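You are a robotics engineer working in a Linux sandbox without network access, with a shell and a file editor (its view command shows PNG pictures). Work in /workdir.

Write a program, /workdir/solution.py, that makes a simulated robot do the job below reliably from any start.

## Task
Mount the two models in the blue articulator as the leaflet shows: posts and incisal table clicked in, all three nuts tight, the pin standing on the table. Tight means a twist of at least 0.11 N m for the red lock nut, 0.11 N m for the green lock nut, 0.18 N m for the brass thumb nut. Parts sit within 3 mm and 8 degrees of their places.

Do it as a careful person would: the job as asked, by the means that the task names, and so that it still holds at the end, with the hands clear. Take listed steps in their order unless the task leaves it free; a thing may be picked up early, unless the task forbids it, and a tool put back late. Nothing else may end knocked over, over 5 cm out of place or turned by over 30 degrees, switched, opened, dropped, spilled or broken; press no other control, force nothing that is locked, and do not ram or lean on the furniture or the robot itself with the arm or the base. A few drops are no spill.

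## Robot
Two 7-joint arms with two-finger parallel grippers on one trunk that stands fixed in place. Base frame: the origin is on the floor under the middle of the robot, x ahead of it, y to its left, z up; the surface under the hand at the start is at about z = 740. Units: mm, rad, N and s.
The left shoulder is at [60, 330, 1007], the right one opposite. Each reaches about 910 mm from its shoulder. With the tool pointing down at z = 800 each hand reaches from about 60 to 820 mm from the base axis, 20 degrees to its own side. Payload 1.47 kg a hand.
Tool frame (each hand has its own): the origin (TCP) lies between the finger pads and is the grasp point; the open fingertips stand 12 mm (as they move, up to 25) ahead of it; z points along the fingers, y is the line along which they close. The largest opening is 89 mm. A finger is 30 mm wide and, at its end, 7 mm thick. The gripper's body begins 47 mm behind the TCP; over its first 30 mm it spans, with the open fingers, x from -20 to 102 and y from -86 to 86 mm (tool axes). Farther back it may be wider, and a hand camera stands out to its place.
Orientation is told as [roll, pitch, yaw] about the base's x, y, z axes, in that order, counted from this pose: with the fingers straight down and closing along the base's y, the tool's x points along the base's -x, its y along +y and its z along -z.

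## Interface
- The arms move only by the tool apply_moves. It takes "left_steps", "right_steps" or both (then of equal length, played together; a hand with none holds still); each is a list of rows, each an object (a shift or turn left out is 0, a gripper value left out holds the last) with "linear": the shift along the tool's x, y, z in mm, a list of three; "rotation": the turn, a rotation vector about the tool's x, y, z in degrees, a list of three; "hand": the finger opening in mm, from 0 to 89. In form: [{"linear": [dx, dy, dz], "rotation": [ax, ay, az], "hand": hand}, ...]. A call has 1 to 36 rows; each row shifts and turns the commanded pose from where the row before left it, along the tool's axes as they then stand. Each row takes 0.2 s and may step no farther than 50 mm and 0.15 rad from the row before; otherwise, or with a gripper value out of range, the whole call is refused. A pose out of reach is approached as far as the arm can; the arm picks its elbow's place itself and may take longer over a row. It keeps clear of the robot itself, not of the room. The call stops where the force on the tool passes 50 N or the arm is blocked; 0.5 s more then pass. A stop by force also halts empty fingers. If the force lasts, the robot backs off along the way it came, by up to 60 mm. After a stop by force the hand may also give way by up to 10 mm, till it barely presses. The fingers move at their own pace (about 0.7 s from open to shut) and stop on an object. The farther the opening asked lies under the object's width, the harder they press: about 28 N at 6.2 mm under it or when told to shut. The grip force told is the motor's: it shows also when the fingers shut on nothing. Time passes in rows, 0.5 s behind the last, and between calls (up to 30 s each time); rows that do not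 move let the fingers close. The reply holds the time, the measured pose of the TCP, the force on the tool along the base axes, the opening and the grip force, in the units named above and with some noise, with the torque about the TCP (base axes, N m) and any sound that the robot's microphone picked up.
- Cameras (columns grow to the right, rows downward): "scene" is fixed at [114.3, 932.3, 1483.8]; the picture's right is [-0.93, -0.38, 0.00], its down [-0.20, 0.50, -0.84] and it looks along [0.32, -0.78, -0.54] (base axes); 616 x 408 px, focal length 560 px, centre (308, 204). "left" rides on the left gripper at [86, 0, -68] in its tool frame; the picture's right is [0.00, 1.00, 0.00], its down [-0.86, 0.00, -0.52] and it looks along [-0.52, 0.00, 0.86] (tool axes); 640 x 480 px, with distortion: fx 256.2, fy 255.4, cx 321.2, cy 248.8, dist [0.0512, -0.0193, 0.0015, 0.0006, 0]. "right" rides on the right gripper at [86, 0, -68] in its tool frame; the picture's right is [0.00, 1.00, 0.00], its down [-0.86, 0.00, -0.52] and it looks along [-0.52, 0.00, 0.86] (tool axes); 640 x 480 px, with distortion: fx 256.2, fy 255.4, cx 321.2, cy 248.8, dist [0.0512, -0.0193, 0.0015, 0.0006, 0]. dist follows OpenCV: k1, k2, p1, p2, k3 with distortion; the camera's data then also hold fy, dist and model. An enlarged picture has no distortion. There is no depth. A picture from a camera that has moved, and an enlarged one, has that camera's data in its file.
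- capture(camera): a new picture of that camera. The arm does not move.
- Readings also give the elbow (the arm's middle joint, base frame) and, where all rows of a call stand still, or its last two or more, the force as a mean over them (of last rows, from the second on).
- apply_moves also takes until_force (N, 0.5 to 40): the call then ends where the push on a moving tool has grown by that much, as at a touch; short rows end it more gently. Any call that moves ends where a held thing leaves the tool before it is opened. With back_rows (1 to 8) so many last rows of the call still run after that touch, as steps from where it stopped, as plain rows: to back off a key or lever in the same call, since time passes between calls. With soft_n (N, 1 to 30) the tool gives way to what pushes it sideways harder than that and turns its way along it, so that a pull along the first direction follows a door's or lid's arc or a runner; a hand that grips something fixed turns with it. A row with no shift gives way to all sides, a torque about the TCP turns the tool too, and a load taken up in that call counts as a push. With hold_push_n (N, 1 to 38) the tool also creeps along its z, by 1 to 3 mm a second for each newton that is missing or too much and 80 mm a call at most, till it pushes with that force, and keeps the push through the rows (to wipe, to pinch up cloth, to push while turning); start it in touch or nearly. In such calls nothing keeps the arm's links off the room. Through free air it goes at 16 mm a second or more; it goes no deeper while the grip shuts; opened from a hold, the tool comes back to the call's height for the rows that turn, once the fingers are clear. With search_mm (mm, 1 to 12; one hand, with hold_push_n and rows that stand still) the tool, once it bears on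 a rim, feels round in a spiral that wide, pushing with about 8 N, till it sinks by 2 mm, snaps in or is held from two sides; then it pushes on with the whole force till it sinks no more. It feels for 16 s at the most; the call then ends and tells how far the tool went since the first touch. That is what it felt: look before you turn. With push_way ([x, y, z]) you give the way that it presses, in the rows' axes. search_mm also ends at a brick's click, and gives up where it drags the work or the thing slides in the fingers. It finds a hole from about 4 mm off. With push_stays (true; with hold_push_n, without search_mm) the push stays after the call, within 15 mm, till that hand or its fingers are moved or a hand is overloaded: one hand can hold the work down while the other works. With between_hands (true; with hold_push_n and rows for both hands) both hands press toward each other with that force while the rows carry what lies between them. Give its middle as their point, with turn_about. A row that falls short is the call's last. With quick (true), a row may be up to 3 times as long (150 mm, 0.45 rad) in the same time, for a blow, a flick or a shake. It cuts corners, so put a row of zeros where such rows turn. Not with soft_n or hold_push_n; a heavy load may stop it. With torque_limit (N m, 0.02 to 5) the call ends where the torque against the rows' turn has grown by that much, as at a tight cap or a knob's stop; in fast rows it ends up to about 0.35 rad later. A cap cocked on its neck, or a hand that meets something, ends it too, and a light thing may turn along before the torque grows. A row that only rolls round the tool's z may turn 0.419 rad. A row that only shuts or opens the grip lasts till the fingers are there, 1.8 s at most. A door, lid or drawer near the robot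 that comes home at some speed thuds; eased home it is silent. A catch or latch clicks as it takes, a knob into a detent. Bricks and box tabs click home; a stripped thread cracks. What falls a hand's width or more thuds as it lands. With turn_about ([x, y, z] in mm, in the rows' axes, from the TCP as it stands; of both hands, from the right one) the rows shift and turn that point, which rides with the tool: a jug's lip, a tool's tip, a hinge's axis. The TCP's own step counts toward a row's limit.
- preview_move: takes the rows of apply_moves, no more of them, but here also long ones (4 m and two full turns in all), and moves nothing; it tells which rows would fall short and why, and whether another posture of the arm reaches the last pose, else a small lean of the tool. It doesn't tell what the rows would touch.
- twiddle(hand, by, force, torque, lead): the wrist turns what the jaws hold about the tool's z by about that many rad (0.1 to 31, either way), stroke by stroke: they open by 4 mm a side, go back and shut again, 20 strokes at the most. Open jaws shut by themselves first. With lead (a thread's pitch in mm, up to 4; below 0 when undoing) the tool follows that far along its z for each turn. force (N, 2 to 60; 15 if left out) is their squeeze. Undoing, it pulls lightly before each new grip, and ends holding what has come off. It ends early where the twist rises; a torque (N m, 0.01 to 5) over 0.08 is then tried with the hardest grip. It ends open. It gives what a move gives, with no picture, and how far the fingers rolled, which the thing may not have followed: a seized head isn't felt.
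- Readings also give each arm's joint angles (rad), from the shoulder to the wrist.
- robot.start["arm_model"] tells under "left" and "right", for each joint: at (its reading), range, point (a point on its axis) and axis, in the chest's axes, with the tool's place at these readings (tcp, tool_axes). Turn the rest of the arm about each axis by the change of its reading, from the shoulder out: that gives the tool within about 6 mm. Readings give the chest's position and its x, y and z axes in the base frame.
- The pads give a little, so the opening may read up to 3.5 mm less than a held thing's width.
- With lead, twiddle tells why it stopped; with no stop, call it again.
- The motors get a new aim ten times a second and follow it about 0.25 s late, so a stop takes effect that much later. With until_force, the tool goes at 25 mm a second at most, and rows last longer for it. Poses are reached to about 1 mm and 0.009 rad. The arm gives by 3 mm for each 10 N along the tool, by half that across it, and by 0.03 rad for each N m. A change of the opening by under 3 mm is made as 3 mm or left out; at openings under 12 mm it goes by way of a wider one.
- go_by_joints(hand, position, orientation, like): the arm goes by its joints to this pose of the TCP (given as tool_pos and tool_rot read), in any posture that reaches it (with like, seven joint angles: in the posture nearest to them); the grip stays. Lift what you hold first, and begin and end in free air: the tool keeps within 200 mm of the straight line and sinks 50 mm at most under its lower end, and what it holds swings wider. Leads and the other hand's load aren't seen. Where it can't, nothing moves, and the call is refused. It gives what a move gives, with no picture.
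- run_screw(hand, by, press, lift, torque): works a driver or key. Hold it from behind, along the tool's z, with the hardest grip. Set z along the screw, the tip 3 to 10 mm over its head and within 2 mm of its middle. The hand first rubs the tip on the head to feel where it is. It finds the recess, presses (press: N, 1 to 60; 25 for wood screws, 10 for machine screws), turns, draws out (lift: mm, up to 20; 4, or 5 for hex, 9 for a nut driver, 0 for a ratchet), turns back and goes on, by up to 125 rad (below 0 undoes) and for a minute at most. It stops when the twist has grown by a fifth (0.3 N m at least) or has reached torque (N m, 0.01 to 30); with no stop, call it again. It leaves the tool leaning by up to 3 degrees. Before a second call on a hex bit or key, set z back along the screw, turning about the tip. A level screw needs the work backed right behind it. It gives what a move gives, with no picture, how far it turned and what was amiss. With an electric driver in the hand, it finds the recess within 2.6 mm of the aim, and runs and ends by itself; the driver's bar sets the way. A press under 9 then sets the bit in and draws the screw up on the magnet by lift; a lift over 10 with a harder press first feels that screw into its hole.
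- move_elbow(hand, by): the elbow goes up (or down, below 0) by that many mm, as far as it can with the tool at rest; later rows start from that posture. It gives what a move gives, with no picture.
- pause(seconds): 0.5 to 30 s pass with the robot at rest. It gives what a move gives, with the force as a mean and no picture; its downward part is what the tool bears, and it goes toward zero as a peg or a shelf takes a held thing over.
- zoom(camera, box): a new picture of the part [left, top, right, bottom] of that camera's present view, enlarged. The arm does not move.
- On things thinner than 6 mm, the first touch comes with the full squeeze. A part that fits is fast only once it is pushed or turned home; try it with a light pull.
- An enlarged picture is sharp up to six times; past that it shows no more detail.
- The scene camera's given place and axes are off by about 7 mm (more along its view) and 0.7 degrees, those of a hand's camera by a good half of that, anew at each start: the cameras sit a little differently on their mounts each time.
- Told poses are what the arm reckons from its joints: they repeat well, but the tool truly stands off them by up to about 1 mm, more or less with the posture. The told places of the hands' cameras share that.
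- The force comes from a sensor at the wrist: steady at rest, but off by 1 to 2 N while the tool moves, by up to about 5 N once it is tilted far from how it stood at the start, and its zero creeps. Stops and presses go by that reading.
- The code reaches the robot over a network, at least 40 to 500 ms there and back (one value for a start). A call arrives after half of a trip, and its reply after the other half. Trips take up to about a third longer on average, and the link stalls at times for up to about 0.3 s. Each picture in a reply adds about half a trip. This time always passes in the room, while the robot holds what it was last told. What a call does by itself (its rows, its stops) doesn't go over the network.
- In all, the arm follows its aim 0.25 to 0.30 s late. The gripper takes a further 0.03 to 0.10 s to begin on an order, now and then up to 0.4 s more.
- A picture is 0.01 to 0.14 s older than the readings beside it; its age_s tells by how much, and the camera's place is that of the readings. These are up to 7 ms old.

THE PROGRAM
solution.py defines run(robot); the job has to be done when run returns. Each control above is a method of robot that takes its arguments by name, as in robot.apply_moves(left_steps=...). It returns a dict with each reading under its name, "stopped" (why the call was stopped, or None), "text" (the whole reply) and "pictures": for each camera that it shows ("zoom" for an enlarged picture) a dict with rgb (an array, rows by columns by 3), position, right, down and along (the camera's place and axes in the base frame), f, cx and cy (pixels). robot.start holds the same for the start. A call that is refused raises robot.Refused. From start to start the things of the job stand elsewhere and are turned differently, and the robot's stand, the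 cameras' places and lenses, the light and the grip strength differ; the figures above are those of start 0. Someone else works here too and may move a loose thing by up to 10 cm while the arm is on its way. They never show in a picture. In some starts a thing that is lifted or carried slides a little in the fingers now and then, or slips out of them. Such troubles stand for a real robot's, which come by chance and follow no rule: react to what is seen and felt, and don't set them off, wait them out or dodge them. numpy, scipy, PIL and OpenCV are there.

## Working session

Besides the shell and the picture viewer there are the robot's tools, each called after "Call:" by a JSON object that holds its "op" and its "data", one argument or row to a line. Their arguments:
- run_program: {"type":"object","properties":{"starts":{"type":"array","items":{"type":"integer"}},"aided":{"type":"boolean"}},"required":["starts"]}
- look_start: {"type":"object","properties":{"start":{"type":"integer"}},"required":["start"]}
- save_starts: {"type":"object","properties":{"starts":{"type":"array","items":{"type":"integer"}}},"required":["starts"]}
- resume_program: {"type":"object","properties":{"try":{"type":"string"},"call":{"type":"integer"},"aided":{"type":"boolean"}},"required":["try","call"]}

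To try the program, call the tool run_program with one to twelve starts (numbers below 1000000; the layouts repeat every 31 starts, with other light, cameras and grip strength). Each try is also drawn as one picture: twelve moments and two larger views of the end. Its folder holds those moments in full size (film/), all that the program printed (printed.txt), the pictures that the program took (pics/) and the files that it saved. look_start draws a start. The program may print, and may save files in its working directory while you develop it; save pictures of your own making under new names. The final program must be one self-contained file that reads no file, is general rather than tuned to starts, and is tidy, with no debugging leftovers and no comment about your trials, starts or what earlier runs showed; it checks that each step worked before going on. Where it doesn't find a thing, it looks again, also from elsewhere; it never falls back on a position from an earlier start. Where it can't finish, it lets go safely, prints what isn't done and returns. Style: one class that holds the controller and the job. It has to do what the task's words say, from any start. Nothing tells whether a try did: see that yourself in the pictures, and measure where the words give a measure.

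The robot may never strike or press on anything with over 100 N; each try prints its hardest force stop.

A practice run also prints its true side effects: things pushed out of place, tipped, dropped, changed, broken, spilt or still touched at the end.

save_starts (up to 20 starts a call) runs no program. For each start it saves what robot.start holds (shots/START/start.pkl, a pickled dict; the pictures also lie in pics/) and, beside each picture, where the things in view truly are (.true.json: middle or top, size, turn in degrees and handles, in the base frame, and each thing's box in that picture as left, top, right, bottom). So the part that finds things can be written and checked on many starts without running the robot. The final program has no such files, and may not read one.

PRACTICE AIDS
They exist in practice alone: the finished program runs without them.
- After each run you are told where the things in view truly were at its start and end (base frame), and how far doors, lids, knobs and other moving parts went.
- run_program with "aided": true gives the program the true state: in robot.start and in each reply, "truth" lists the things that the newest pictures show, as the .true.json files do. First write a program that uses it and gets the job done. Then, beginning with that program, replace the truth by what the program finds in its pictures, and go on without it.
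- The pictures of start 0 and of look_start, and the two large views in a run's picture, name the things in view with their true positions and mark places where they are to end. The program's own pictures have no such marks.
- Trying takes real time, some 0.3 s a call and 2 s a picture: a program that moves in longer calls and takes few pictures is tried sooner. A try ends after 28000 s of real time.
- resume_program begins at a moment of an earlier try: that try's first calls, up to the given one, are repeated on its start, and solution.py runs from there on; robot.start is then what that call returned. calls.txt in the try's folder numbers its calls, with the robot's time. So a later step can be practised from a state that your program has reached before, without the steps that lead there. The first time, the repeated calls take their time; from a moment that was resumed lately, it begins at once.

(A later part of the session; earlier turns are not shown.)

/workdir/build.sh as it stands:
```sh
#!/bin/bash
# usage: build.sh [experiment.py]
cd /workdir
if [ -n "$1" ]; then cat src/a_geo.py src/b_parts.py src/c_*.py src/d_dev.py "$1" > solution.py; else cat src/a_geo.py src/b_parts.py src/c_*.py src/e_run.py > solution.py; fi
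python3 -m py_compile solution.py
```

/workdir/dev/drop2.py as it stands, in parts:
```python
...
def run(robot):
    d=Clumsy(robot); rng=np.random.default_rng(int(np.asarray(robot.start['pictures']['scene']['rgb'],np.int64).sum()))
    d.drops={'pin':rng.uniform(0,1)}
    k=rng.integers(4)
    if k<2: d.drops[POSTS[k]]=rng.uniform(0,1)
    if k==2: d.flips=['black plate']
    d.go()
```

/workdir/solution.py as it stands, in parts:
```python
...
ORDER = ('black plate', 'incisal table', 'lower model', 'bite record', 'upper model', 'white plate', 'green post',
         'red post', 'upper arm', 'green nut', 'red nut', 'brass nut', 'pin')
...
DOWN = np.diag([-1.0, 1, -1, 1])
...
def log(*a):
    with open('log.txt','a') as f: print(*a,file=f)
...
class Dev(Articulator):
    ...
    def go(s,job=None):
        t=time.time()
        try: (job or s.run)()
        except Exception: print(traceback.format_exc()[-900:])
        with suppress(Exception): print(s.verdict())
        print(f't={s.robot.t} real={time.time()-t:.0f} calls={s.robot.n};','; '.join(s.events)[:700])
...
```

```bash
cd /workdir; awk '/==== upper model/{f=1} f' runs/049_start180/log.txt | cut -c1-200 | head -50; grep -E "#(19[5-9]|20[0-9]|21[0-4]) " runs/049_start180/all.txt | cut -c1-220
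```

```text
==== upper model: call 194 t=371.1
!! aside upper model
PICK upper model left lean 40 hand lean 40 turn 0 cost 51
  #198 measure upper model 0.74 [860.6 156.  740.3] rpy[  -0.    -0.  -160.7] d=[ 0.  -1.1  0.3] err[-0.7 -0.   0.3] -1
!! pick failed upper model
==== upper model: call 204 t=395.9
!! aside upper model
PICK upper model left lean 52 hand lean 52 turn 0 cost 62
  #206 measure upper model 0.07 [858.8 161.1 740. ] rpy[   0.    0. -168.] d=[ 0.  -5.4 -0. ] err[-85.4 -21.9  -0. ] -6
  #207 measure upper model 0.11 [846.8 172.  740. ] rpy[  -0.    -0.  -156.8] d=[  7.7 -19.6  -0. ] err[-97.6 -11.1  -0. ] 5
!! survey ['upper model']
  #211 measure upper model 0.66 [944.4 181.  740.4] rpy[   0.5    0.3 -162.4] d=[0.7 0.9 0.4] err[ 0.  -2.   0.4] -0
!! pick failed upper model
==== upper model: call 211 t=403.2
!! aside upper model
   #195 t=377.4 r  [460.3, -530.7, 987.7] F [-0.2, 0.0, -0.3] w 88.8 |  M [0.02, -0.03, 0.0] [-0.7 -0.1  0.2  2.1  0.   1.2 -1.5]
   #196 t=382.9 l  [858.6, 157.1, 850.1] F [0.8, 0.6, 0.5] w 88.8 |  M [-0.08, 0.13, -0.03] [ 0.5  1.1 -0.4  1.  -0.2  0.6  0.9]
   #197 t=384.3 l  [858.4, 154.6, 852.6] F [0.7, 0.7, 0.6] w 88.8 |  M [-0.09, 0.13, -0.04] [ 0.5  1.1 -0.4  1.  -0.2  0.6  0.9]
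   #199 t=386.4 l  [858.3, 154.6, 852.4] F [0.9, 0.8, 0.5] w 64.7 |  M [-0.1, 0.15, -0.04] [ 0.5  1.1 -0.4  1.  -0.2  0.6  0.9]
   #200 t=387.8 l  [857.6, 156.0, 817.3] F [0.8, 0.4, 0.5] w 64.7 |  M [-0.05, 0.14, -0.01] [ 0.5  1.2 -0.4  1.  -0.2  0.5  0.9]
   #201 t=390.5 l  until_force=6 [857.8, 156.5, 777.6] F [1.3, 0.3, 0.7] w 64.7 |  M [-0.06, 0.21, 0.01] [ 0.5  1.3 -0.4  0.9 -0.2  0.5  0.9]
   #202 t=392.1 l  [857.8, 156.4, 777.7] F [1.3, 0.3, 0.5] w 43.6 |  M [-0.05, 0.19, 0.01] [ 0.5  1.3 -0.4  0.9 -0.2  0.5  0.9]
   #203 t=393.7 l  [857.8, 156.3, 777.7] F [1.1, 0.4, 0.6] w 64.7 |  M [-0.06, 0.19, 0.0] [ 0.5  1.3 -0.4  0.9 -0.2  0.5  0.9]
   #204 t=395.9 l  [857.4, 155.7, 837.2] F [0.9, 0.2, 0.4] w 64.7 |  M [-0.04, 0.14, 0.01] [ 0.5  1.1 -0.4  1.  -0.2  0.5  0.9]
   #205 t=397.8 l  [854.0, 154.6, 851.6] F [1.3, 0.4, 0.6] w 88.8 |  M [-0.06, 0.18, 0.0] [ 0.7  1.1 -0.7  1.2 -0.3  0.3  1.1]
   #208 t=401.8 l  [636.2, 144.4, 1019.7] F [0.9, 0.3, 0.3] w 88.8 |  M [-0.04, 0.14, -0.02] [ 0.6  0.1 -0.3  1.9 -0.2  0.7  0.5]
   #209 t=403.2 l  [636.4, 144.4, 1020.0] F [1.0, 0.4, 0.2] w 88.8 |  M [-0.05, 0.14, -0.03] [ 0.6  0.1 -0.3  1.9 -0.2  0.7  0.5]
   #212 t=434.8 l  [458.9, 528.3, 987.4] F [-0.1, 0.1, 0.0] w 88.8 |  M [-0.01, -0.01, 0.0] [ 0.3 -0.1 -0.7  2.1 -0.1  1.2 -1.4]
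   #213 t=436.2 l  [458.9, 528.0, 987.4] F [-0.2, 0.1, 0.0] w 88.8 |  M [-0.01, -0.03, 0.0] [ 0.3 -0.1 -0.7  2.1 -0.1  1.2 -1.4]
```

View /workdir/runs/049_start180/film.png

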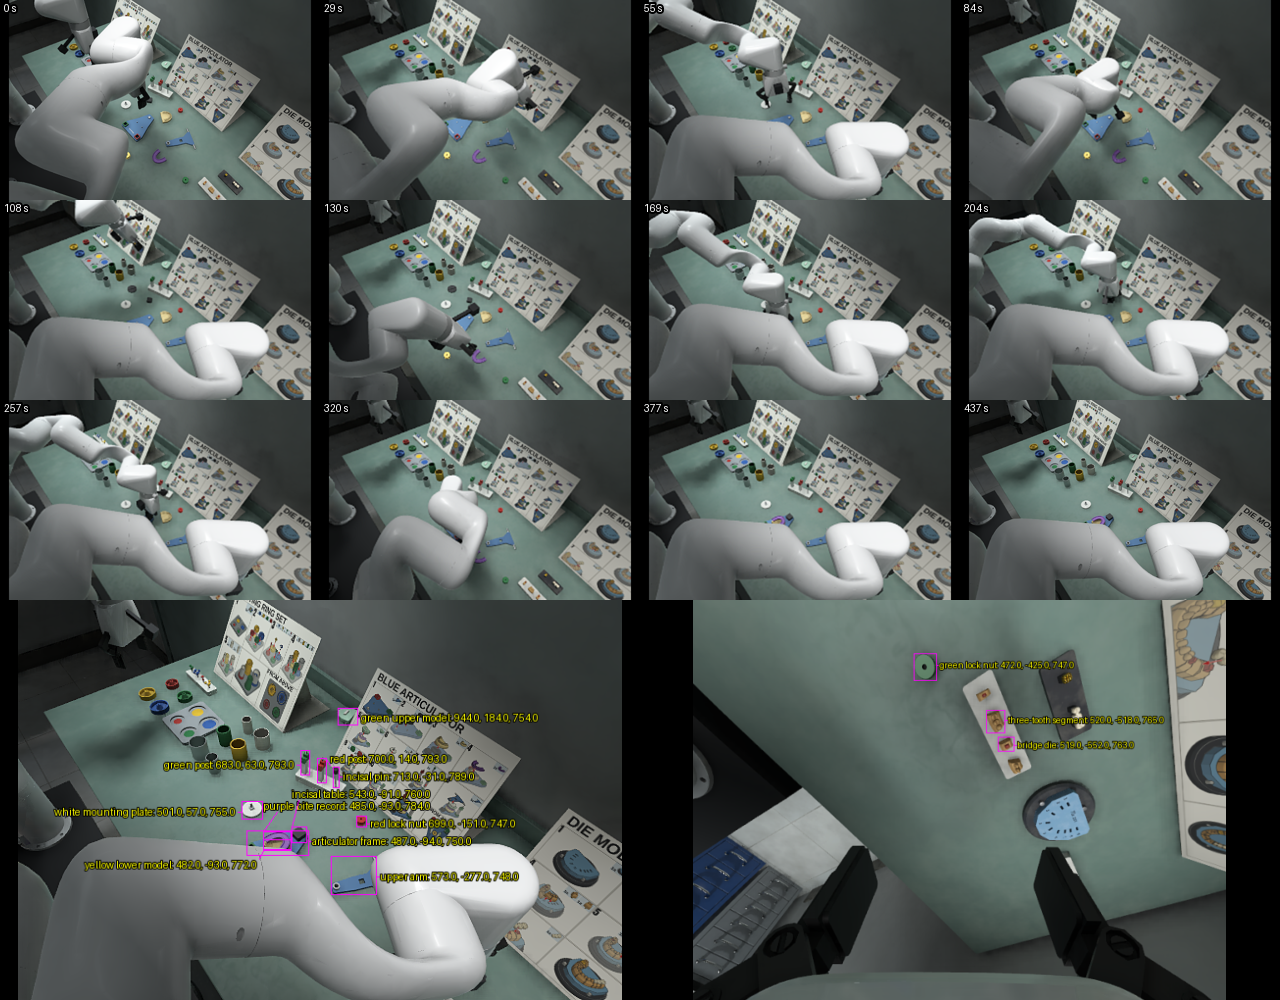

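```bash
cd /workdir && cat > /tmp/mv.py <<'E'
import glob,re,pickle,sys,numpy as np
sys.path.insert(0,'/workdir')
from solution import *
tot=0
for r in sorted(glob.glob('/workdir/runs/0[34][0-9]_start*')):
    try: L=open(r+'/log.txt').read().split('\n')
    except: continue
    if not any('CAL' in l for l in L): continue
    if r.split('/')[-1][:3] in('047','048'): pass
    tot+=1; last={}; out=[]
    for i,l in enumerate(L):
        m=re.match(r'\s+#(\d+) measure (.*?) (\d\.\d\d) \[(.*?)\]',l)
        if m and float(m[3])>.38:
            n=m[2]; p=np.array(m[4].split(),float)
            if n in last and last[n][1] and np.linalg.norm(p-last[n][0])>12 and abs(p[2]-740)<3: out.append(f'{n}@{m[1]} {last[n][0][:2].round()} d={(p-last[n][0])[:2].round()}')
            last[n]=[p,False]
        m=re.match(r"!! survey \['(.*)'\]",l)
        if m and m[1] in last: last[m[1]][1]=True
        if l.startswith(('  PUT DOWN','!! hunt','!! set_in failed')): 
            for v in last.values(): v[1]=False
    if out: print(r.split('/')[-1],'; '.join(out))
print(tot)
E
OMP_NUM_THREADS=1 python3 /tmp/mv.py
```

```text
038_start106 green nut@408 [505. 106.] d=[ 54. -28.]
041_start25 upper model@196 [861. 156.] d=[57. 14.]
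041_start57 rack@338 [677. 172.] d=[-14. -88.]
042_start48 incisal table@114 [450. -87.] d=[86. 17.]
042_start49 bite record@178 [ 380. -368.] d=[-92. -17.]
042_start86 black plate@85 [ 701. -103.] d=[ 7. 77.]
044_start119 red nut@454 [470.  -0.] d=[-18. -58.]
044_start121 green nut@370 [ 696. -306.] d=[-61. -72.]
044_start122 bite record@197 [ 460. -344.] d=[67. 22.]
044_start124 lower model@153 [396. 200.] d=[-32.  61.]
044_start125 black plate@101 [ 510. -200.] d=[-15. -72.]
044_start127 incisal table@129 [ 437. -345.] d=[-66. -42.]
044_start25 black plate@92 [590. 130.] d=[-74.  59.]
046_start130 incisal table@115 [ 685. -115.] d=[ 67. -46.]
046_start131 upper arm@328 [ 748. -293.] d=[-37.  44.]
046_start134 green nut@392 [752. -87.] d=[-22. -64.]
046_start136 black plate@90 [415.  -3.] d=[-30. -65.]
046_start137 bite record@193 [752.  -1.] d=[ -0. -82.]
046_start140 black plate@101 [374.  -1.] d=[-79.   1.]
048_start150 incisal table@338 [ 557. -131.] d=[66.  7.]; rack@627 [678. 172.] d=[ -5. -38.]
048_start151 bite record@327 [ 526. -194.] d=[-45. -28.]
048_start168 rack@637 [713. 261.] d=[ -8. -54.]
049_start178 red nut@518 [498. -79.] d=[ 15. -65.]
049_start179 upper model@204 [569. 151.] d=[44. 82.]
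049_start180 upper model@211 [861. 156.] d=[84. 25.]
89
```

```bash
cd /workdir && python3 - <<'E'
s=open('dev/drop2.py').read()
s=s[:s.index("    d.drops={'pin'")]+"""    names=[n for n in ORDER if n!='pin']
    d.drops={str(n):rng.uniform(0,1) for n in rng.choice(names,3,replace=False)}
    d.go()
"""
open('dev/drop3.py','w').write(s)
E
./build.sh dev/drop3.py; tail -6 solution.py
```

```text
        return Dev.install(s,name)
def run(robot):
    d=Clumsy(robot); rng=np.random.default_rng(int(np.asarray(robot.start['pictures']['scene']['rgb'],np.int64).sum()))
    names=[n for n in ORDER if n!='pin']
    d.drops={str(n):rng.uniform(0,1) for n in rng.choice(names,3,replace=False)}
    d.go()
```

Call:
{"op": "run_program", "data": {
  "starts": [182,183,184,185,186,187,188,189,190,191,192,193],
  "aided": true
}}

```text
start 182: the program ran to its end; ended at 2002 s after 788 calls; force stops 0; side effects: none; picture: runs/050_start182/film.png
truly, at the start (base frame, mm): articulator frame middle [563.0, -44.0, 750.0], turned -90.0 degrees; incisal pin middle [684.0, 127.0, 789.0], turned -88.0 degrees; black mounting plate middle [688.0, 7.0, 746.0], turned -32.0 degrees; white mounting plate middle [330.0, 94.0, 755.0], turned -81.0 degrees; yellow lower model middle [578.0, 252.0, 752.0], turned 146.0 degrees; purple bite record middle [530.0, -193.0, 744.0], turned 106.0 degrees; green upper model middle [545.0, 136.0, 754.0], turned -179.0 degrees; upper arm middle [679.0, -255.0, 748.0], turned -63.0 degrees; red post middle [686.0, 173.0, 793.0], turned -88.0 degrees; red lock nut middle [691.0, -87.0, 747.0], turned 16.0 degrees; green post middle [684.0, 225.0, 793.0], turned -88.0 degrees; green lock nut middle [644.0, -142.0, 747.0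], turned -63.0 degrees; incisal table middle [472.0, 81.0, 747.0], turned 133.0 degrees; brass thumb nut middle [440.0, -69.0, 747.0], turned -90.0 degrees; small steel ring middle [499.0, 345.0, 767.0], turned -90.0 degrees; yellow silicone ring middle [584.0, 345.0, 767.0], turned -90.0 degrees
truly, at the end (base frame, mm): articulator frame middle [563.0, -44.0, 750.0], turned -90.0 degrees; incisal pin middle [507.0, -45.0, 810.0], turned -90.0 degrees; black mounting plate middle [569.0, -44.0, 758.0], turned -91.0 degrees; white mounting plate middle [569.0, -44.0, 824.0], turned -93.0 degrees; yellow lower model middle [568.0, -44.0, 772.0], turned -91.0 degrees; purple bite record middle [565.0, -43.0, 784.0], turned -93.0 degrees; green upper model middle [568.0, -43.0, 800.0], turned -95.0 degrees; upper arm middle [561.0, -44.0, 825.0], turned -89.0 degrees; red post middle [622.0, 2.0, 791.0], turned -91.0 degrees; red lock nut middle [629.0, 2.0, 833.0], turned 21.0 degrees; green post middle [622.0, -90.0, 791.0], turned -90.0 degrees; green lock nut middle [629.0, -90.0, 833.0], turned -93.0 degrees; incisal table middle [507.0, -45.0, 760.0], turned -90.0 degrees; brass thumb nut middle [569.0, -44.0, 832.0], turned -37.0 degrees; left incisor segment middle [519.0, -486.0, 765.0], turned -90.0 degrees; bridge die middle [519.0, -452.0, 763.0], turned -90.0 degrees
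All parts are mounted.
VERDICT 1.5 mm (incisal table), 5 deg (upper model)
t=2001.4 real=1951 calls=788; #86 DROP black plate 0.3; #205 fly short 120 mm; #227 hunt upper model True lean 0; #227 set_in failed upper model; #235 pick failed upper model; #240 survey ['upper model']; #245 pick failed upper model; #245 aside upper model; #345 fly short 1 mm; #345 DROP green post 0.1; #369 hunt green post True lean 1; #369 set_in failed green post; #369 aside green post; #416 search green post; #444 pick failed red post; #444 aside red post; #454 DROP red post 0.0; #478 hunt red post True lean 108; #478 aside red post; #519 hunt red post True lean 81; #747 survey ['rack']; #752 pick failed pin

start 183: the program ran to its end; ended at 2010 s after 737 calls; force stops 0; side effects: none; picture: runs/050_start183/film.png
truly, at the start (base frame, mm): articulator frame middle [533.0, -124.0, 750.0], turned -78.0 degrees; incisal pin middle [684.0, -52.0, 789.0], turned -81.0 degrees; black mounting plate middle [364.0, -167.0, 746.0], turned 155.0 degrees; white mounting plate middle [540.0, 10.0, 755.0], turned 7.0 degrees; yellow lower model middle [445.0, 8.0, 752.0], turned -61.0 degrees; purple bite record middle [604.0, -283.0, 744.0], turned 151.0 degrees; green upper model middle [436.0, -283.0, 754.0], turned 113.0 degrees; upper arm middle [652.0, -415.0, 748.0], turned -117.0 degrees; red post middle [680.0, -6.0, 793.0], turned -81.0 degrees; red lock nut middle [492.0, -395.0, 747.0], turned -89.0 degrees; green post middle [671.0, 45.0, 793.0], turned -81.0 degrees; green lock nut middle [696.0, -306.0, 747.0], turned 176.0 degrees; incisal table middle [666.0, -197.0, 747.0], turned -144.0 degrees; brass thumb nut middle [444.0, -442.0, 747.0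], turned 174.0 degrees; small steel ring middle [499.0, 195.0, 767.0], turned -90.0 degrees; yellow silicone ring middle [584.0, 195.0, 767.0], turned -90.0 degrees
truly, at the end (base frame, mm): articulator frame middle [533.0, -123.0, 750.0], turned -78.0 degrees; incisal pin middle [478.0, -135.0, 810.0], turned -78.0 degrees; black mounting plate middle [540.0, -122.0, 758.0], turned 102.0 degrees; white mounting plate middle [539.0, -123.0, 824.0], turned -83.0 degrees; yellow lower model middle [539.0, -123.0, 772.0], turned -79.0 degrees; purple bite record middle [536.0, -124.0, 784.0], turned -81.0 degrees; green upper model middle [539.0, -123.0, 800.0], turned -83.0 degrees; upper arm middle [531.0, -124.0, 825.0], turned -78.0 degrees; red post middle [582.0, -66.0, 791.0], turned -78.0 degrees; red lock nut middle [589.0, -64.0, 833.0], turned -51.0 degrees; green post middle [601.0, -156.0, 791.0], turned -78.0 degrees; green lock nut middle [608.0, -154.0, 833.0], turned 68.0 degrees; incisal table middle [479.0, -135.0, 760.0], turned -168.0 degrees; brass thumb nut middle [539.0, -123.0, 832.0], turned 86.0 degrees; premolar die middle [519.0, -534.0, 763.0], turned -90.0 degrees; three-tooth segment middle [519.0, -569.0, 765.0], turned -90.0 degrees
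All parts are mounted.
VERDICT 1.8 mm (bite record), 5 deg (white plate)
t=2009.5 real=1992 calls=735; #86 DROP black plate 0.1; #90 fly short 8 mm; #113 hunt black plate True lean 0; #113 set_in failed black plate; #113 review; #113 aside black plate; #122 fly short 64 mm; #144 hunt black plate True lean 0; #144 review; #180 held incisal table 0.92 6mm 1deg; #369 DROP red post 0.6; #393 hunt red post True lean 58; #393 set_in failed red post; #393 review; #397 aside red post; #441 hunt red post True lean 81; #459 held red post 0.66 5mm 2deg; #501 held upper arm 0.71 5mm 0deg; #573 DROP red nut 0.1; #598 hunt red nut True lean 0; #598 set_in failed red nut; #698 pick failed pin

start 184: the program ran to its end; ended at 1914 s after 812 calls; force stops 0; side effects: none; picture: runs/050_start184/film.png
truly, at the start (base frame, mm): articulator frame middle [621.0, -63.0, 750.0], turned -19.0 degrees; incisal pin middle [767.0, 67.0, 789.0], turned -79.0 degrees; black mounting plate middle [479.0, 70.0, 746.0], turned 125.0 degrees; white mounting plate middle [434.0, 188.0, 755.0], turned -18.0 degrees; yellow lower model middle [605.0, 101.0, 752.0], turned -152.0 degrees; purple bite record middle [458.0, -350.0, 744.0], turned -32.0 degrees; green upper model middle [450.0, -35.0, 754.0], turned -85.0 degrees; upper arm middle [703.0, -296.0, 748.0], turned 137.0 degrees; red post middle [760.0, 114.0, 793.0], turned -79.0 degrees; red lock nut middle [550.0, -189.0, 747.0], turned 179.0 degrees; green post middle [750.0, 165.0, 793.0], turned -79.0 degrees; green lock nut middle [767.0, -172.0, 747.0], turned 54.0 degrees; incisal table middle [450.0, -209.0, 747.0], turned -86.0 degrees; brass thumb nut middle [354.0, -289.0, 747.0], turned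 22.0 degrees; small steel ring middle [549.0, 295.0, 767.0], turned -90.0 degrees; yellow silicone ring middle [634.0, 295.0, 767.0], turned -90.0 degrees
truly, at the end (base frame, mm): articulator frame middle [574.0, -57.0, 750.0], turned -43.0 degrees; incisal pin middle [767.0, 67.0, 789.0], turned -79.0 degrees; black mounting plate middle [578.0, -52.0, 758.0], turned 137.0 degrees; white mounting plate middle [566.0, -51.0, 827.0], turned -52.0 degrees; yellow lower model middle [577.0, -52.0, 772.0], turned -43.0 degrees; purple bite record middle [575.0, -54.0, 784.0], turned -42.0 degrees; green upper model middle [577.0, -52.0, 800.0], turned -42.0 degrees; upper arm middle [559.0, -57.0, 827.0], turned -53.0 degrees; red post middle [580.0, 18.0, 791.0], turned -43.0 degrees; red lock nut middle [550.0, -189.0, 747.0], turned 179.0 degrees; green post middle [648.0, -44.0, 791.0], turned -43.0 degrees; green lock nut middle [677.0, -171.0, 747.0], turned 43.0 degrees; incisal table middle [536.0, -98.0, 760.0], turned -43.0 degrees; brass thumb nut middle [354.0, -289.0, 747.0], turned 22.0 degrees; left incisor segment middle [570.0, -536.0, 765.0], turned -90.0 degrees; bridge die middle [569.0, -502.0, 763.0], turned -90.0 degrees
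Stopped: cannot find the upper arm. Not done: upper arm, green nut, red nut, brass nut, pin
VERDICT 12.9 mm (white plate), 10 deg (white plate)
t=1913.4 real=1705 calls=812; #76 shift [-10. -10.] []; #268 aside green post; #280 pick failed green post; #280 aside green post; #290 held green post 0.67 20mm 1deg; #295 aside green post; #305 DROP green post 0.3; #329 hunt green post True lean 90; #329 aside green post; #370 hunt green post True lean 90; #380 pick failed green post; #496 aside green nut; #506 DROP green nut 0.5; #531 hunt green nut True lean 0; #531 review; #537 does not sit upper arm; #581 hunt upper arm False lean 0; #581 survey ['upper arm']; #639 hunt upper arm False lean 0; #685 hunt upper arm False lean 0; #696 hunt upper arm False lean 0; #708 hunt upper arm False lean 0; #729 hunt upper arm False lean 0; #739 hunt upper arm False lean 0; #784

start 185: the program ran to its end; ended at 2383 s after 833 calls; force stops 0; side effects: none; picture: runs/050_start185/film.png
truly, at the start (base frame, mm): articulator frame middle [604.0, -88.0, 750.0], turned -109.0 degrees; incisal pin middle [701.0, 41.0, 789.0], turned -83.0 degrees; black mounting plate middle [486.0, 130.0, 746.0], turned 75.0 degrees; white mounting plate middle [574.0, 183.0, 755.0], turned -109.0 degrees; yellow lower model middle [419.0, 15.0, 752.0], turned -102.0 degrees; purple bite record middle [459.0, -263.0, 744.0], turned 32.0 degrees; green upper model middle [400.0, -103.0, 754.0], turned 126.0 degrees; upper arm middle [622.0, -332.0, 748.0], turned -91.0 degrees; red post middle [698.0, 88.0, 793.0], turned -83.0 degrees; red lock nut middle [329.0, -11.0, 747.0], turned 23.0 degrees; green post middle [692.0, 140.0, 793.0], turned -83.0 degrees; green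 lock nut middle [675.0, -227.0, 747.0], turned -177.0 degrees; incisal table middle [735.0, -93.0, 747.0], turned 46.0 degrees; brass thumb nut middle [565.0, 60.0, 747.0], turned 150.0 degrees; small steel ring middle [499.0, 295.0, 767.0], turned -90.0 degrees; yellow silicone ring middle [584.0, 295.0, 767.0], turned -90.0 degrees
truly, at the end (base frame, mm): articulator frame middle [528.0, -33.0, 750.0], turned 138.0 degrees; incisal pin middle [701.0, 39.0, 789.0], turned -83.0 degrees; black mounting plate middle [524.0, -38.0, 758.0], turned -42.0 degrees; white mounting plate middle [523.0, -38.0, 824.0], turned 141.0 degrees; yellow lower model middle [524.0, -37.0, 772.0], turned 138.0 degrees; purple bite record middle [526.0, -35.0, 784.0], turned 139.0 degrees; green upper model middle [524.0, -37.0, 800.0], turned 140.0 degrees; upper arm middle [529.0, -31.0, 825.0], turned 138.0 degrees; red post middle [522.0, -108.0, 791.0], turned 138.0 degrees; red lock nut middle [329.0, -11.0, 747.0], turned 23.0 degrees; green post middle [454.0, -46.0, 791.0], turned 138.0 degrees; green lock nut middle [431.0, -62.0, 747.0], turned -26.0 degrees; incisal table middle [565.0, 8.0, 760.0], turned -133.0 degrees; brass thumb nut middle [572.0, 66.0, 747.0], turned 164.0 degrees; left incisor segment middle [520.0, -536.0, 765.0], turned -90.0 degrees; bridge die middle [519.0, -502.0, 763.0], turned -90.0 degrees
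Stopped: the green nut does not go into its seat. Not done: green nut, red nut, brass nut, pin
VERDICT 1.2 mm (upper arm), 3 deg (white plate)
t=2382.7 real=2856 calls=833; #106 DROP incisal table 0.7; #131 hunt incisal table True lean 25; #131 set_in failed incisal table; #131 review; #131 aside incisal table; #174 hunt incisal table True lean 0; #174 review; #188 pick failed incisal table; #191 survey ['incisal table']; #196 pick failed incisal table; #354 DROP green post 0.1; #381 hunt green post True lean 123; #381 set_in failed green post; #381 aside green post; #421 hunt green post True lean 87; #421 aside green post; #427 pick failed green post; #427 aside green post; #438 held green post 0.68 4mm 10deg; #467 hunt green post True lean 87; #467 aside green post; #608 DROP green nut 1.0; #632 hunt green nut True lean 90; #632 set_in failed green nut; #632

start 186: the program ran to its end; ended at 1613 s after 647 calls; force stops 0; side effects: none; picture: runs/050_start186/film.png
truly, at the start (base frame, mm): articulator frame middle [556.0, -57.0, 750.0], turned -84.0 degrees; incisal pin middle [695.0, 70.0, 789.0], turned -105.0 degrees; black mounting plate middle [565.0, 76.0, 746.0], turned -110.0 degrees; white mounting plate middle [596.0, 182.0, 755.0], turned -55.0 degrees; yellow lower model middle [397.0, 199.0, 752.0], turned 79.0 degrees; purple bite record middle [401.0, -307.0, 744.0], turned 52.0 degrees; green upper model middle [722.0, -86.0, 754.0], turned -23.0 degrees; upper arm middle [618.0, -245.0, 748.0], turned 172.0 degrees; red post middle [710.0, 115.0, 793.0], turned -105.0 degrees; red lock nut middle [421.0, -68.0, 747.0], turned 64.0 degrees; green post middle [723.0, 165.0, 793.0], turned -105.0 degrees; green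 lock nut middle [467.0, 70.0, 747.0], turned 162.0 degrees; incisal table middle [506.0, -157.0, 747.0], turned -2.0 degrees; brass thumb nut middle [361.0, -57.0, 747.0], turned 157.0 degrees; small steel ring middle [499.0, 345.0, 767.0], turned -90.0 degrees; yellow silicone ring middle [584.0, 345.0, 767.0], turned -90.0 degrees
truly, at the end (base frame, mm): articulator frame middle [556.0, -57.0, 750.0], turned -85.0 degrees; incisal pin middle [501.0, -62.0, 810.0], turned -54.0 degrees; black mounting plate middle [563.0, -57.0, 758.0], turned -86.0 degrees; white mounting plate middle [563.0, -57.0, 824.0], turned -90.0 degrees; yellow lower model middle [562.0, -57.0, 772.0], turned -87.0 degrees; purple bite record middle [559.0, -58.0, 784.0], turned -88.0 degrees; green upper model middle [562.0, -57.0, 800.0], turned -90.0 degrees; upper arm middle [554.0, -58.0, 825.0], turned -85.0 degrees; red post middle [611.0, -6.0, 791.0], turned -85.0 degrees; red lock nut middle [618.0, -5.0, 833.0], turned 126.0 degrees; green post middle [620.0, -97.0, 791.0], turned -84.0 degrees; green lock nut middle [627.0, -97.0, 833.0], turned 111.0 degrees; incisal table middle [501.0, -63.0, 760.0], turned 5.0 degrees; brass thumb nut middle [563.0, -57.0, 832.0], turned -56.0 degrees; left incisor segment middle [520.0, -486.0, 765.0], turned -90.0 degrees; bridge die middle [519.0, -452.0, 763.0], turned -90.0 degrees
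All parts are mounted.
VERDICT 1.6 mm (incisal table), 5 deg (white plate)
t=1613.1 real=1754 calls=647; #78 DROP black plate 0.8; #177 DROP bite record 0.1; #307 DROP red post 0.4; #331 hunt red post True lean 90; #331 set_in failed red post; #331 aside red post; #374 hunt red post True lean 90; #374 aside red post; #383 pick failed red post; #383 aside red post; #394 held red post 0.68 4mm 2deg

start 187: the program ran to its end; ended at 1906 s after 849 calls; force stops 0; side effects: none; picture: runs/050_start187/film.png
truly, at the start (base frame, mm): articulator frame middle [698.0, -184.0, 750.0], turned -94.0 degrees; incisal pin middle [809.0, 18.0, 789.0], turned -62.0 degrees; black mounting plate middle [509.0, -201.0, 746.0], turned 110.0 degrees; white mounting plate middle [594.0, -74.0, 755.0], turned 8.0 degrees; yellow lower model middle [473.0, 47.0, 752.0], turned -131.0 degrees; purple bite record middle [656.0, -465.0, 744.0], turned 171.0 degrees; green upper model middle [668.0, 62.0, 754.0], turned 28.0 degrees; upper arm middle [754.0, -354.0, 748.0], turned -91.0 degrees; red post middle [789.0, 60.0, 793.0], turned -62.0 degrees; red lock nut middle [595.0, -294.0, 747.0], turned 19.0 degrees; green post middle [765.0, 106.0, 793.0], turned -62.0 degrees; green lock nut middle [489.0, -350.0, 747.0], turned 19.0 degrees; incisal table middle [521.0, -479.0, 747.0], turned -144.0 degrees; brass thumb nut middle [488.0, -127.0, 747.0], turned -92.0 degrees; small steel ring middle [599.0, 195.0, 767.0], turned -90.0 degrees; large steel ring middle [599.0, 275.0, 767.0], turned -90.0 degrees
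truly, at the end (base frame, mm): articulator frame middle [639.0, -164.0, 750.0], turned -96.0 degrees; incisal pin middle [584.0, -157.0, 810.0], turned -123.0 degrees; black mounting plate middle [646.0, -165.0, 758.0], turned -97.0 degrees; white mounting plate middle [646.0, -164.0, 824.0], turned -101.0 degrees; yellow lower model middle [645.0, -165.0, 772.0], turned -97.0 degrees; purple bite record middle [642.0, -165.0, 784.0], turned -99.0 degrees; green upper model middle [645.0, -165.0, 800.0], turned -101.0 degrees; upper arm middle [637.0, -163.0, 825.0], turned -97.0 degrees; red post middle [703.0, -125.0, 791.0], turned -96.0 degrees; red lock nut middle [710.0, -125.0, 833.0], turned 38.0 degrees; green post middle [694.0, -216.0, 791.0], turned -96.0 degrees; green lock nut middle [701.0, -217.0, 833.0], turned 58.0 degrees; incisal table middle [584.0, -159.0, 760.0], turned -96.0 degrees; brass thumb nut middle [646.0, -164.0, 832.0], turned -126.0 degrees; premolar die middle [619.0, -534.0, 763.0], turned -90.0 degrees; three-tooth segment middle [620.0, -568.0, 765.0], turned -90.0 degrees
All parts are mounted.
VERDICT 1.3 mm (brass nut), 5 deg (white plate)
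t=1906.0 real=1921 calls=849; #84 shift [-45. -10.] []; #92 pick failed frame; #92 shift [-45. -10.] []; #96 survey ['frame']; #99 pick failed frame; #217 does not sit bite record; #243 aside upper model; #438 DROP green nut 0.7; #463 hunt green nut True lean 0; #463 set_in failed green nut; #463 review; #522 DROP red nut 0.2; #546 hunt red nut True lean 0; #546 set_in failed red nut; #607 DROP brass nut 0.2; #631 hunt brass nut True lean 0; #631 set_in failed brass nut; #631 review; #700 held pin 0.80 10mm 7deg; #771 put back pin; #775 held pin 0.86 12mm 8deg; #812 hunt pin True lean 86; #812 set_in failed pin

start 188: the program ran to its end; ended at 1749 s after 742 calls; force stops 0; side effects: none; picture: runs/050_start188/film.png
truly, at the start (base frame, mm): articulator frame middle [666.0, 51.0, 750.0], turned -92.0 degrees; incisal pin middle [774.0, 187.0, 789.0], turned -62.0 degrees; black mounting plate middle [479.0, 59.0, 746.0], turned -13.0 degrees; white mounting plate middle [607.0, 155.0, 755.0], turned 88.0 degrees; yellow lower model middle [552.0, 254.0, 752.0], turned -61.0 degrees; purple bite record middle [418.0, -98.0, 744.0], turned -87.0 degrees; green upper model middle [805.0, -41.0, 754.0], turned -56.0 degrees; upper arm middle [720.0, -205.0, 748.0], turned 91.0 degrees; red post middle [755.0, 229.0, 793.0], turned -62.0 degrees; red lock nut middle [550.0, 83.0, 747.0], turned 86.0 degrees; green post middle [731.0, 276.0, 793.0], turned -62.0 degrees; green lock nut middle [832.0, -172.0, 747.0], turned 140.0 degrees; incisal table middle [558.0, -124.0, 747.0], turned -20.0 degrees; brass thumb nut middle [657.0, -97.0, 747.0], turned 117.0 degrees; small steel ring middle [599.0, 395.0, 767.0], turned -90.0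 degrees; large steel ring middle [599.0, 475.0, 767.0], turned -90.0 degrees
truly, at the end (base frame, mm): articulator frame middle [609.0, 26.0, 750.0], turned -90.0 degrees; incisal pin middle [554.0, 26.0, 810.0], turned -60.0 degrees; black mounting plate middle [616.0, 26.0, 758.0], turned -91.0 degrees; white mounting plate middle [616.0, 26.0, 824.0], turned 86.0 degrees; yellow lower model middle [615.0, 26.0, 772.0], turned -91.0 degrees; purple bite record middle [612.0, 26.0, 784.0], turned -92.0 degrees; green upper model middle [615.0, 26.0, 800.0], turned -95.0 degrees; upper arm middle [607.0, 26.0, 825.0], turned -90.0 degrees; red post middle [669.0, 71.0, 791.0], turned -90.0 degrees; red lock nut middle [676.0, 71.0, 833.0], turned -65.0 degrees; green post middle [669.0, -21.0, 791.0], turned -90.0 degrees; green lock nut middle [676.0, -21.0, 833.0], turned 145.0 degrees; incisal table middle [554.0, 26.0, 760.0], turned -1.0 degrees; brass thumb nut middle [616.0, 26.0, 832.0], turned -143.0 degrees; large steel ring middle [599.0, 475.0, 767.0], turned -90.0 degrees; left incisor segment middle [619.0, -436.0, 765.0], turned -90.0 degrees
All parts are mounted.
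VERDICT 1.3 mm (green nut), 5 deg (upper model)
t=1748.8 real=1766 calls=742; #76 shift [-60. -30.] []; #98 DROP black plate 0.8; #204 aside upper model; #395 DROP upper arm 0.7; #419 hunt upper arm True lean 168; #419 set_in failed upper arm; #419 review; #423 aside upper arm; #467 hunt upper arm True lean 0; #495 aside green nut; #624 DROP brass nut 0.7; #650 hunt brass nut True lean 0; #650 set_in failed brass nut; #650 review

start 189: the program ran to its end; ended at 1768 s after 711 calls; force stops 0; side effects: none; picture: runs/050_start189/film.png
truly, at the start (base frame, mm): articulator frame middle [716.0, -276.0, 750.0], turned -91.0 degrees; incisal pin middle [750.0, -86.0, 789.0], turned -87.0 degrees; black mounting plate middle [407.0, -75.0, 746.0], turned -46.0 degrees; white mounting plate middle [627.0, 122.0, 755.0], turned 72.0 degrees; yellow lower model middle [636.0, 28.0, 752.0], turned -94.0 degrees; purple bite record middle [494.0, -80.0, 744.0], turned -86.0 degrees; green upper model middle [606.0, -114.0, 754.0], turned -100.0 degrees; upper arm middle [775.0, -439.0, 748.0], turned -135.0 degrees; red post middle [750.0, -39.0, 793.0], turned -87.0 degrees; red lock nut middle [457.0, -278.0, 747.0], turned 30.0 degrees; green post middle [747.0, 13.0, 793.0], turned -87.0 degrees; green lock nut middle [535.0, -310.0, 747.0], turned 133.0 degrees; incisal table middle [436.0, -345.0, 747.0], turned -41.0 degrees; brass thumb nut middle [602.0, -221.0, 747.0], turned 154.0 degrees; small steel ring middle [599.0, 195.0, 767.0], turned -90.0 degrees; yellow silicone ring middle [684.0, 195.0, 767.0], turned -90.0 degrees
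truly, at the end (base frame, mm): articulator frame middle [673.0, -276.0, 750.0], turned -92.0 degrees; incisal pin middle [617.0, -274.0, 810.0], turned -122.0 degrees; black mounting plate middle [680.0, -277.0, 758.0], turned -93.0 degrees; white mounting plate middle [679.0, -277.0, 824.0], turned 83.0 degrees; yellow lower model middle [679.0, -277.0, 772.0], turned -93.0 degrees; purple bite record middle [676.0, -277.0, 784.0], turned -95.0 degrees; green upper model middle [679.0, -277.0, 800.0], turned -97.0 degrees; upper arm middle [671.0, -276.0, 825.0], turned -93.0 degrees; red post middle [735.0, -233.0, 791.0], turned -92.0 degrees; red lock nut middle [742.0, -233.0, 833.0], turned 57.0 degrees; green post middle [731.0, -325.0, 791.0], turned -92.0 degrees; green lock nut middle [738.0, -325.0, 833.0], turned 71.0 degrees; incisal table middle [618.0, -274.0, 760.0], turned -3.0 degrees; brass thumb nut middle [679.0, -277.0, 832.0], turned 52.0 degrees; premolar die middle [619.0, -534.0, 763.0], turned -90.0 degrees; three-tooth segment middle [619.0, -569.0, 765.0], turned -90.0 degrees
All parts are mounted.
VERDICT 1.4 mm (brass nut), 5 deg (upper model)
t=1768.1 real=1695 calls=711; #72 shift [-45.   0.] []; #96 DROP black plate 1.0; #228 aside white plate; #391 DROP upper arm 0.4; #416 hunt upper arm True lean 176; #416 set_in failed upper arm; #416 review; #421 aside upper arm; #438 held upper arm 0.67 8mm 11deg; #470 hunt upper arm True lean 0; #557 DROP red nut 0.1; #583 hunt red nut True lean 0; #583 set_in failed red nut; #680 pick failed pin

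start 190: the program ran to its end; ended at 1734 s after 714 calls; force stops 0; side effects: none; picture: runs/050_start190/film.png
truly, at the start (base frame, mm): articulator frame middle [628.0, 8.0, 750.0], turned -89.0 degrees; incisal pin middle [700.0, 111.0, 789.0], turned -99.0 degrees; black mounting plate middle [468.0, 134.0, 746.0], turned 41.0 degrees; white mounting plate middle [709.0, 308.0, 755.0], turned 21.0 degrees; yellow lower model middle [571.0, 268.0, 752.0], turned -111.0 degrees; purple bite record middle [410.0, -134.0, 744.0], turned -14.0 degrees; green upper model middle [500.0, 36.0, 754.0], turned -76.0 degrees; upper arm middle [701.0, -232.0, 748.0], turned -99.0 degrees; red post middle [710.0, 157.0, 793.0], turned -99.0 degrees; red lock nut middle [777.0, 62.0, 747.0], turned 82.0 degrees; green post middle [718.0, 208.0, 793.0], turned -99.0 degrees; green lock nut middle [512.0, -264.0, 747.0], turned 67.0 degrees; incisal table middle [548.0, 133.0, 747.0], turned 152.0 degrees; brass thumb nut middle [742.0, -68.0, 747.0], turned 20.0 degrees; small steel ring middle [549.0, 395.0, 767.0], turned -90.0 degrees; large steel ring middle [549.0, 475.0, 767.0], turned -90.0 degrees
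truly, at the end (base frame, mm): articulator frame middle [618.0, 1.0, 750.0], turned -90.0 degrees; incisal pin middle [562.0, 1.0, 810.0], turned 1.0 degrees; black mounting plate middle [624.0, 1.0, 758.0], turned 89.0 degrees; white mounting plate middle [624.0, 0.0, 824.0], turned -95.0 degrees; yellow lower model middle [623.0, 1.0, 772.0], turned -92.0 degrees; purple bite record middle [620.0, 0.0, 784.0], turned -94.0 degrees; green upper model middle [623.0, 0.0, 800.0], turned -95.0 degrees; upper arm middle [616.0, 0.0, 825.0], turned -90.0 degrees; red post middle [677.0, 47.0, 791.0], turned -90.0 degrees; red lock nut middle [684.0, 47.0, 833.0], turned 143.0 degrees; green post middle [678.0, -45.0, 791.0], turned -89.0 degrees; green lock nut middle [685.0, -44.0, 833.0], turned 103.0 degrees; incisal table middle [562.0, 1.0, 760.0], turned 90.0 degrees; brass thumb nut middle [624.0, 0.0, 832.0], turned 158.0 degrees; large steel ring middle [549.0, 475.0, 767.0], turned -90.0 degrees; left incisor segment middle [569.0, -436.0, 765.0], turned -90.0 degrees
All parts are mounted.
VERDICT 1.5 mm (brass nut), 5 deg (upper model)
t=1733.8 real=1780 calls=714; #70 shift [-10. -10.] []; #92 DROP black plate 0.9; #287 DROP white plate 0.0; #408 DROP upper arm 0.5; #432 hunt upper arm True lean 0; #432 set_in failed upper arm; #432 review; #436 aside upper arm; #449 held upper arm 0.79 9mm 9deg; #538 aside red nut; #610 aside brass nut

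start 191: the program ran to its end; ended at 1557 s after 631 calls; force stops 0; side effects: none; picture: runs/050_start191/film.png
truly, at the start (base frame, mm): articulator frame middle [563.0, -93.0, 750.0], turned -92.0 degrees; incisal pin middle [706.0, -36.0, 789.0], turned -86.0 degrees; black mounting plate middle [393.0, -90.0, 746.0], turned -176.0 degrees; white mounting plate middle [560.0, 167.0, 755.0], turned -149.0 degrees; yellow lower model middle [350.0, 44.0, 752.0], turned -104.0 degrees; purple bite record middle [472.0, -258.0, 744.0], turned -96.0 degrees; green upper model middle [499.0, 74.0, 754.0], turned -83.0 degrees; upper arm middle [668.0, -333.0, 748.0], turned -17.0 degrees; red post middle [706.0, 11.0, 793.0], turned -86.0 degrees; red lock nut middle [447.0, -177.0, 747.0], turned -3.0 degrees; green post middle [703.0, 63.0, 793.0], turned -86.0 degrees; green lock nut middle [573.0, 46.0, 747.0], turned -115.0 degrees; incisal table middle [632.0, -202.0, 747.0], turned 165.0 degrees; brass thumb nut middle [355.0, -205.0, 747.0], turned -67.0 degrees; small steel ring middle [499.0, 245.0, 767.0], turned -90.0 degrees; yellow silicone ring middle [584.0, 245.0, 767.0], turned -90.0 degrees
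truly, at the end (base frame, mm): articulator frame middle [564.0, -92.0, 750.0], turned -93.0 degrees; incisal pin middle [508.0, -89.0, 810.0], turned -124.0 degrees; black mounting plate middle [570.0, -93.0, 758.0], turned -93.0 degrees; white mounting plate middle [570.0, -93.0, 824.0], turned -98.0 degrees; yellow lower model middle [569.0, -94.0, 772.0], turned -94.0 degrees; purple bite record middle [566.0, -93.0, 784.0], turned -96.0 degrees; green upper model middle [569.0, -94.0, 800.0], turned -98.0 degrees; upper arm middle [562.0, -93.0, 825.0], turned -94.0 degrees; red post middle [626.0, -50.0, 791.0], turned -93.0 degrees; red lock nut middle [633.0, -50.0, 833.0], turned 52.0 degrees; green post middle [621.0, -141.0, 791.0], turned -92.0 degrees; green lock nut middle [628.0, -142.0, 833.0], turned -175.0 degrees; incisal table middle [508.0, -90.0, 760.0], turned 177.0 degrees; brass thumb nut middle [570.0, -93.0, 832.0], turned -84.0 degrees; three-tooth segment middle [520.0, -518.0, 765.0], turned -90.0 degrees; bridge die middle [519.0, -552.0, 763.0], turned -90.0 degrees
All parts are mounted.
VERDICT 2.0 mm (upper model), 5 deg (white plate)
t=1556.4 real=1641 calls=631; #151 DROP lower model 0.3; #270 search green post; #307 DROP red post 0.7; #332 hunt red post True lean 0; #332 set_in failed red post; #332 review; #455 DROP red nut 0.9; #479 hunt red nut True lean 1; #479 set_in failed red nut; #479 review; #479 aside red nut; #498 review; #598 pick failed pin

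start 192: the program ran to its end; ended at 1720 s after 662 calls; force stops 0; side effects: none; picture: runs/050_start192/film.png
truly, at the start (base frame, mm): articulator frame middle [567.0, -115.0, 750.0], turned -99.0 degrees; incisal pin middle [689.0, 14.0, 789.0], turned -90.0 degrees; black mounting plate middle [574.0, -237.0, 746.0], turned 179.0 degrees; white mounting plate middle [758.0, 101.0, 755.0], turned 108.0 degrees; yellow lower model middle [428.0, 9.0, 752.0], turned -62.0 degrees; purple bite record middle [700.0, -242.0, 744.0], turned -111.0 degrees; green upper model middle [598.0, 44.0, 754.0], turned 176.0 degrees; upper arm middle [688.0, -364.0, 748.0], turned -176.0 degrees; red post middle [692.0, 60.0, 793.0], turned -90.0 degrees; red lock nut middle [361.0, -156.0, 747.0], turned -110.0 degrees; green post middle [692.0, 112.0, 793.0], turned -90.0 degrees; green lock nut middle [466.0, -317.0, 747.0], turned 141.0 degrees; incisal table middle [685.0, -115.0, 747.0], turned -58.0 degrees; brass thumb nut middle [578.0, 144.0, 747.0], turned -41.0 degrees; small steel ring middle [499.0, 245.0, 767.0], turned -90.0 degrees; yellow silicone ring middle [584.0, 245.0, 767.0], turned -90.0 degrees
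truly, at the end (base frame, mm): articulator frame middle [568.0, -114.0, 750.0], turned -99.0 degrees; incisal pin middle [513.0, -104.0, 810.0], turned -69.0 degrees; black mounting plate middle [574.0, -115.0, 758.0], turned -99.0 degrees; white mounting plate middle [574.0, -115.0, 824.0], turned 76.0 degrees; yellow lower model middle [573.0, -115.0, 772.0], turned -100.0 degrees; purple bite record middle [570.0, -115.0, 784.0], turned -101.0 degrees; green upper model middle [573.0, -115.0, 800.0], turned -104.0 degrees; upper arm middle [566.0, -113.0, 825.0], turned -100.0 degrees; red post middle [634.0, -78.0, 791.0], turned -99.0 degrees; red lock nut middle [641.0, -79.0, 833.0], turned 179.0 degrees; green post middle [619.0, -169.0, 791.0], turned -99.0 degrees; green lock nut middle [626.0, -170.0, 833.0], turned 72.0 degrees; incisal table middle [513.0, -106.0, 760.0], turned -9.0 degrees; brass thumb nut middle [574.0, -115.0, 832.0], turned -90.0 degrees; three-tooth segment middle [520.0, -518.0, 765.0], turned -90.0 degrees; bridge die middle [519.0, -552.0, 763.0], turned -90.0 degrees
All parts are mounted.
VERDICT 1.4 mm (pin), 5 deg (upper model)
t=1719.5 real=1827 calls=662; #82 DROP black plate 0.8; #220 aside white plate; #231 DROP white plate 0.4; #339 DROP red post 0.9; #377 hunt red post True lean 90; #377 set_in failed red post; #377 review; #381 aside red post; #432 search red post

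start 193: the program ran to its end; ended at 444 s after 235 calls; force stops 0; side effects: none; picture: runs/050_start193/film.png
truly, at the start (base frame, mm): articulator frame middle [601.0, -82.0, 750.0], turned -87.0 degrees; incisal pin middle [753.0, -6.0, 789.0], turned -94.0 degrees; black mounting plate middle [434.0, -90.0, 746.0], turned 143.0 degrees; white mounting plate middle [594.0, 196.0, 755.0], turned 0.0 degrees; yellow lower model middle [383.0, 113.0, 752.0], turned -110.0 degrees; purple bite record middle [394.0, -214.0, 744.0], turned -69.0 degrees; green upper model middle [608.0, 54.0, 754.0], turned 64.0 degrees; upper arm middle [740.0, -293.0, 748.0], turned -90.0 degrees; red post middle [759.0, 41.0, 793.0], turned -94.0 degrees; red lock nut middle [591.0, -182.0, 747.0], turned 39.0 degrees; green post middle [762.0, 93.0, 793.0], turned -94.0 degrees; green lock nut middle [631.0, -338.0, 747.0], turned 128.0 degrees; incisal table middle [536.0, -240.0, 747.0], turned 0.0 degrees; brass thumb nut middle [471.0, 59.0, 747.0], turned -78.0 degrees; small steel ring middle [549.0, 295.0, 767.0], turned -90.0 degrees; yellow silicone ring middle [634.0, 295.0, 767.0], turned -90.0 degrees
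truly, at the end (base frame, mm): articulator frame middle [601.0, -81.0, 750.0], turned -87.0 degrees; incisal pin middle [753.0, -6.0, 789.0], turned -94.0 degrees; black mounting plate middle [608.0, -81.0, 758.0], turned -87.0 degrees; white mounting plate middle [586.0, 250.0, 755.0], turned 0.0 degrees; yellow lower model middle [607.0, -81.0, 772.0], turned -87.0 degrees; purple bite record middle [604.0, -81.0, 784.0], turned -87.0 degrees; green upper model middle [607.0, -81.0, 800.0], turned -87.0 degrees; upper arm middle [740.0, -293.0, 748.0], turned -90.0 degrees; red post middle [759.0, 41.0, 793.0], turned -94.0 degrees; red lock nut middle [591.0, -182.0, 747.0], turned 39.0 degrees; green post middle [762.0, 93.0, 793.0], turned -94.0 degrees; green lock nut middle [631.0, -338.0, 747.0], turned 128.0 degrees; incisal table middle [545.0, -85.0, 760.0], turned -87.0 degrees; brass thumb nut middle [471.0, 59.0, 747.0], turned -78.0 degrees; left incisor segment middle [570.0, -536.0, 765.0], turned -90.0 degrees; bridge die middle [569.0, -502.0, 763.0], turned -90.0 degrees
Stopped: cannot get hold of the white plate. Not done: white plate, green post, red post, upper arm, green nut, red nut, brass nut, pin
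VERDICT 1.6 mm (incisal table), 0 deg (black plate)
t=444.1 real=482 calls=235; #148 DROP lower model 0.1; #195 DROP upper model 0.8; #226 pick failed white plate; #229 survey ['white plate']; #233 pick failed white plate; #233 aside white plate
```

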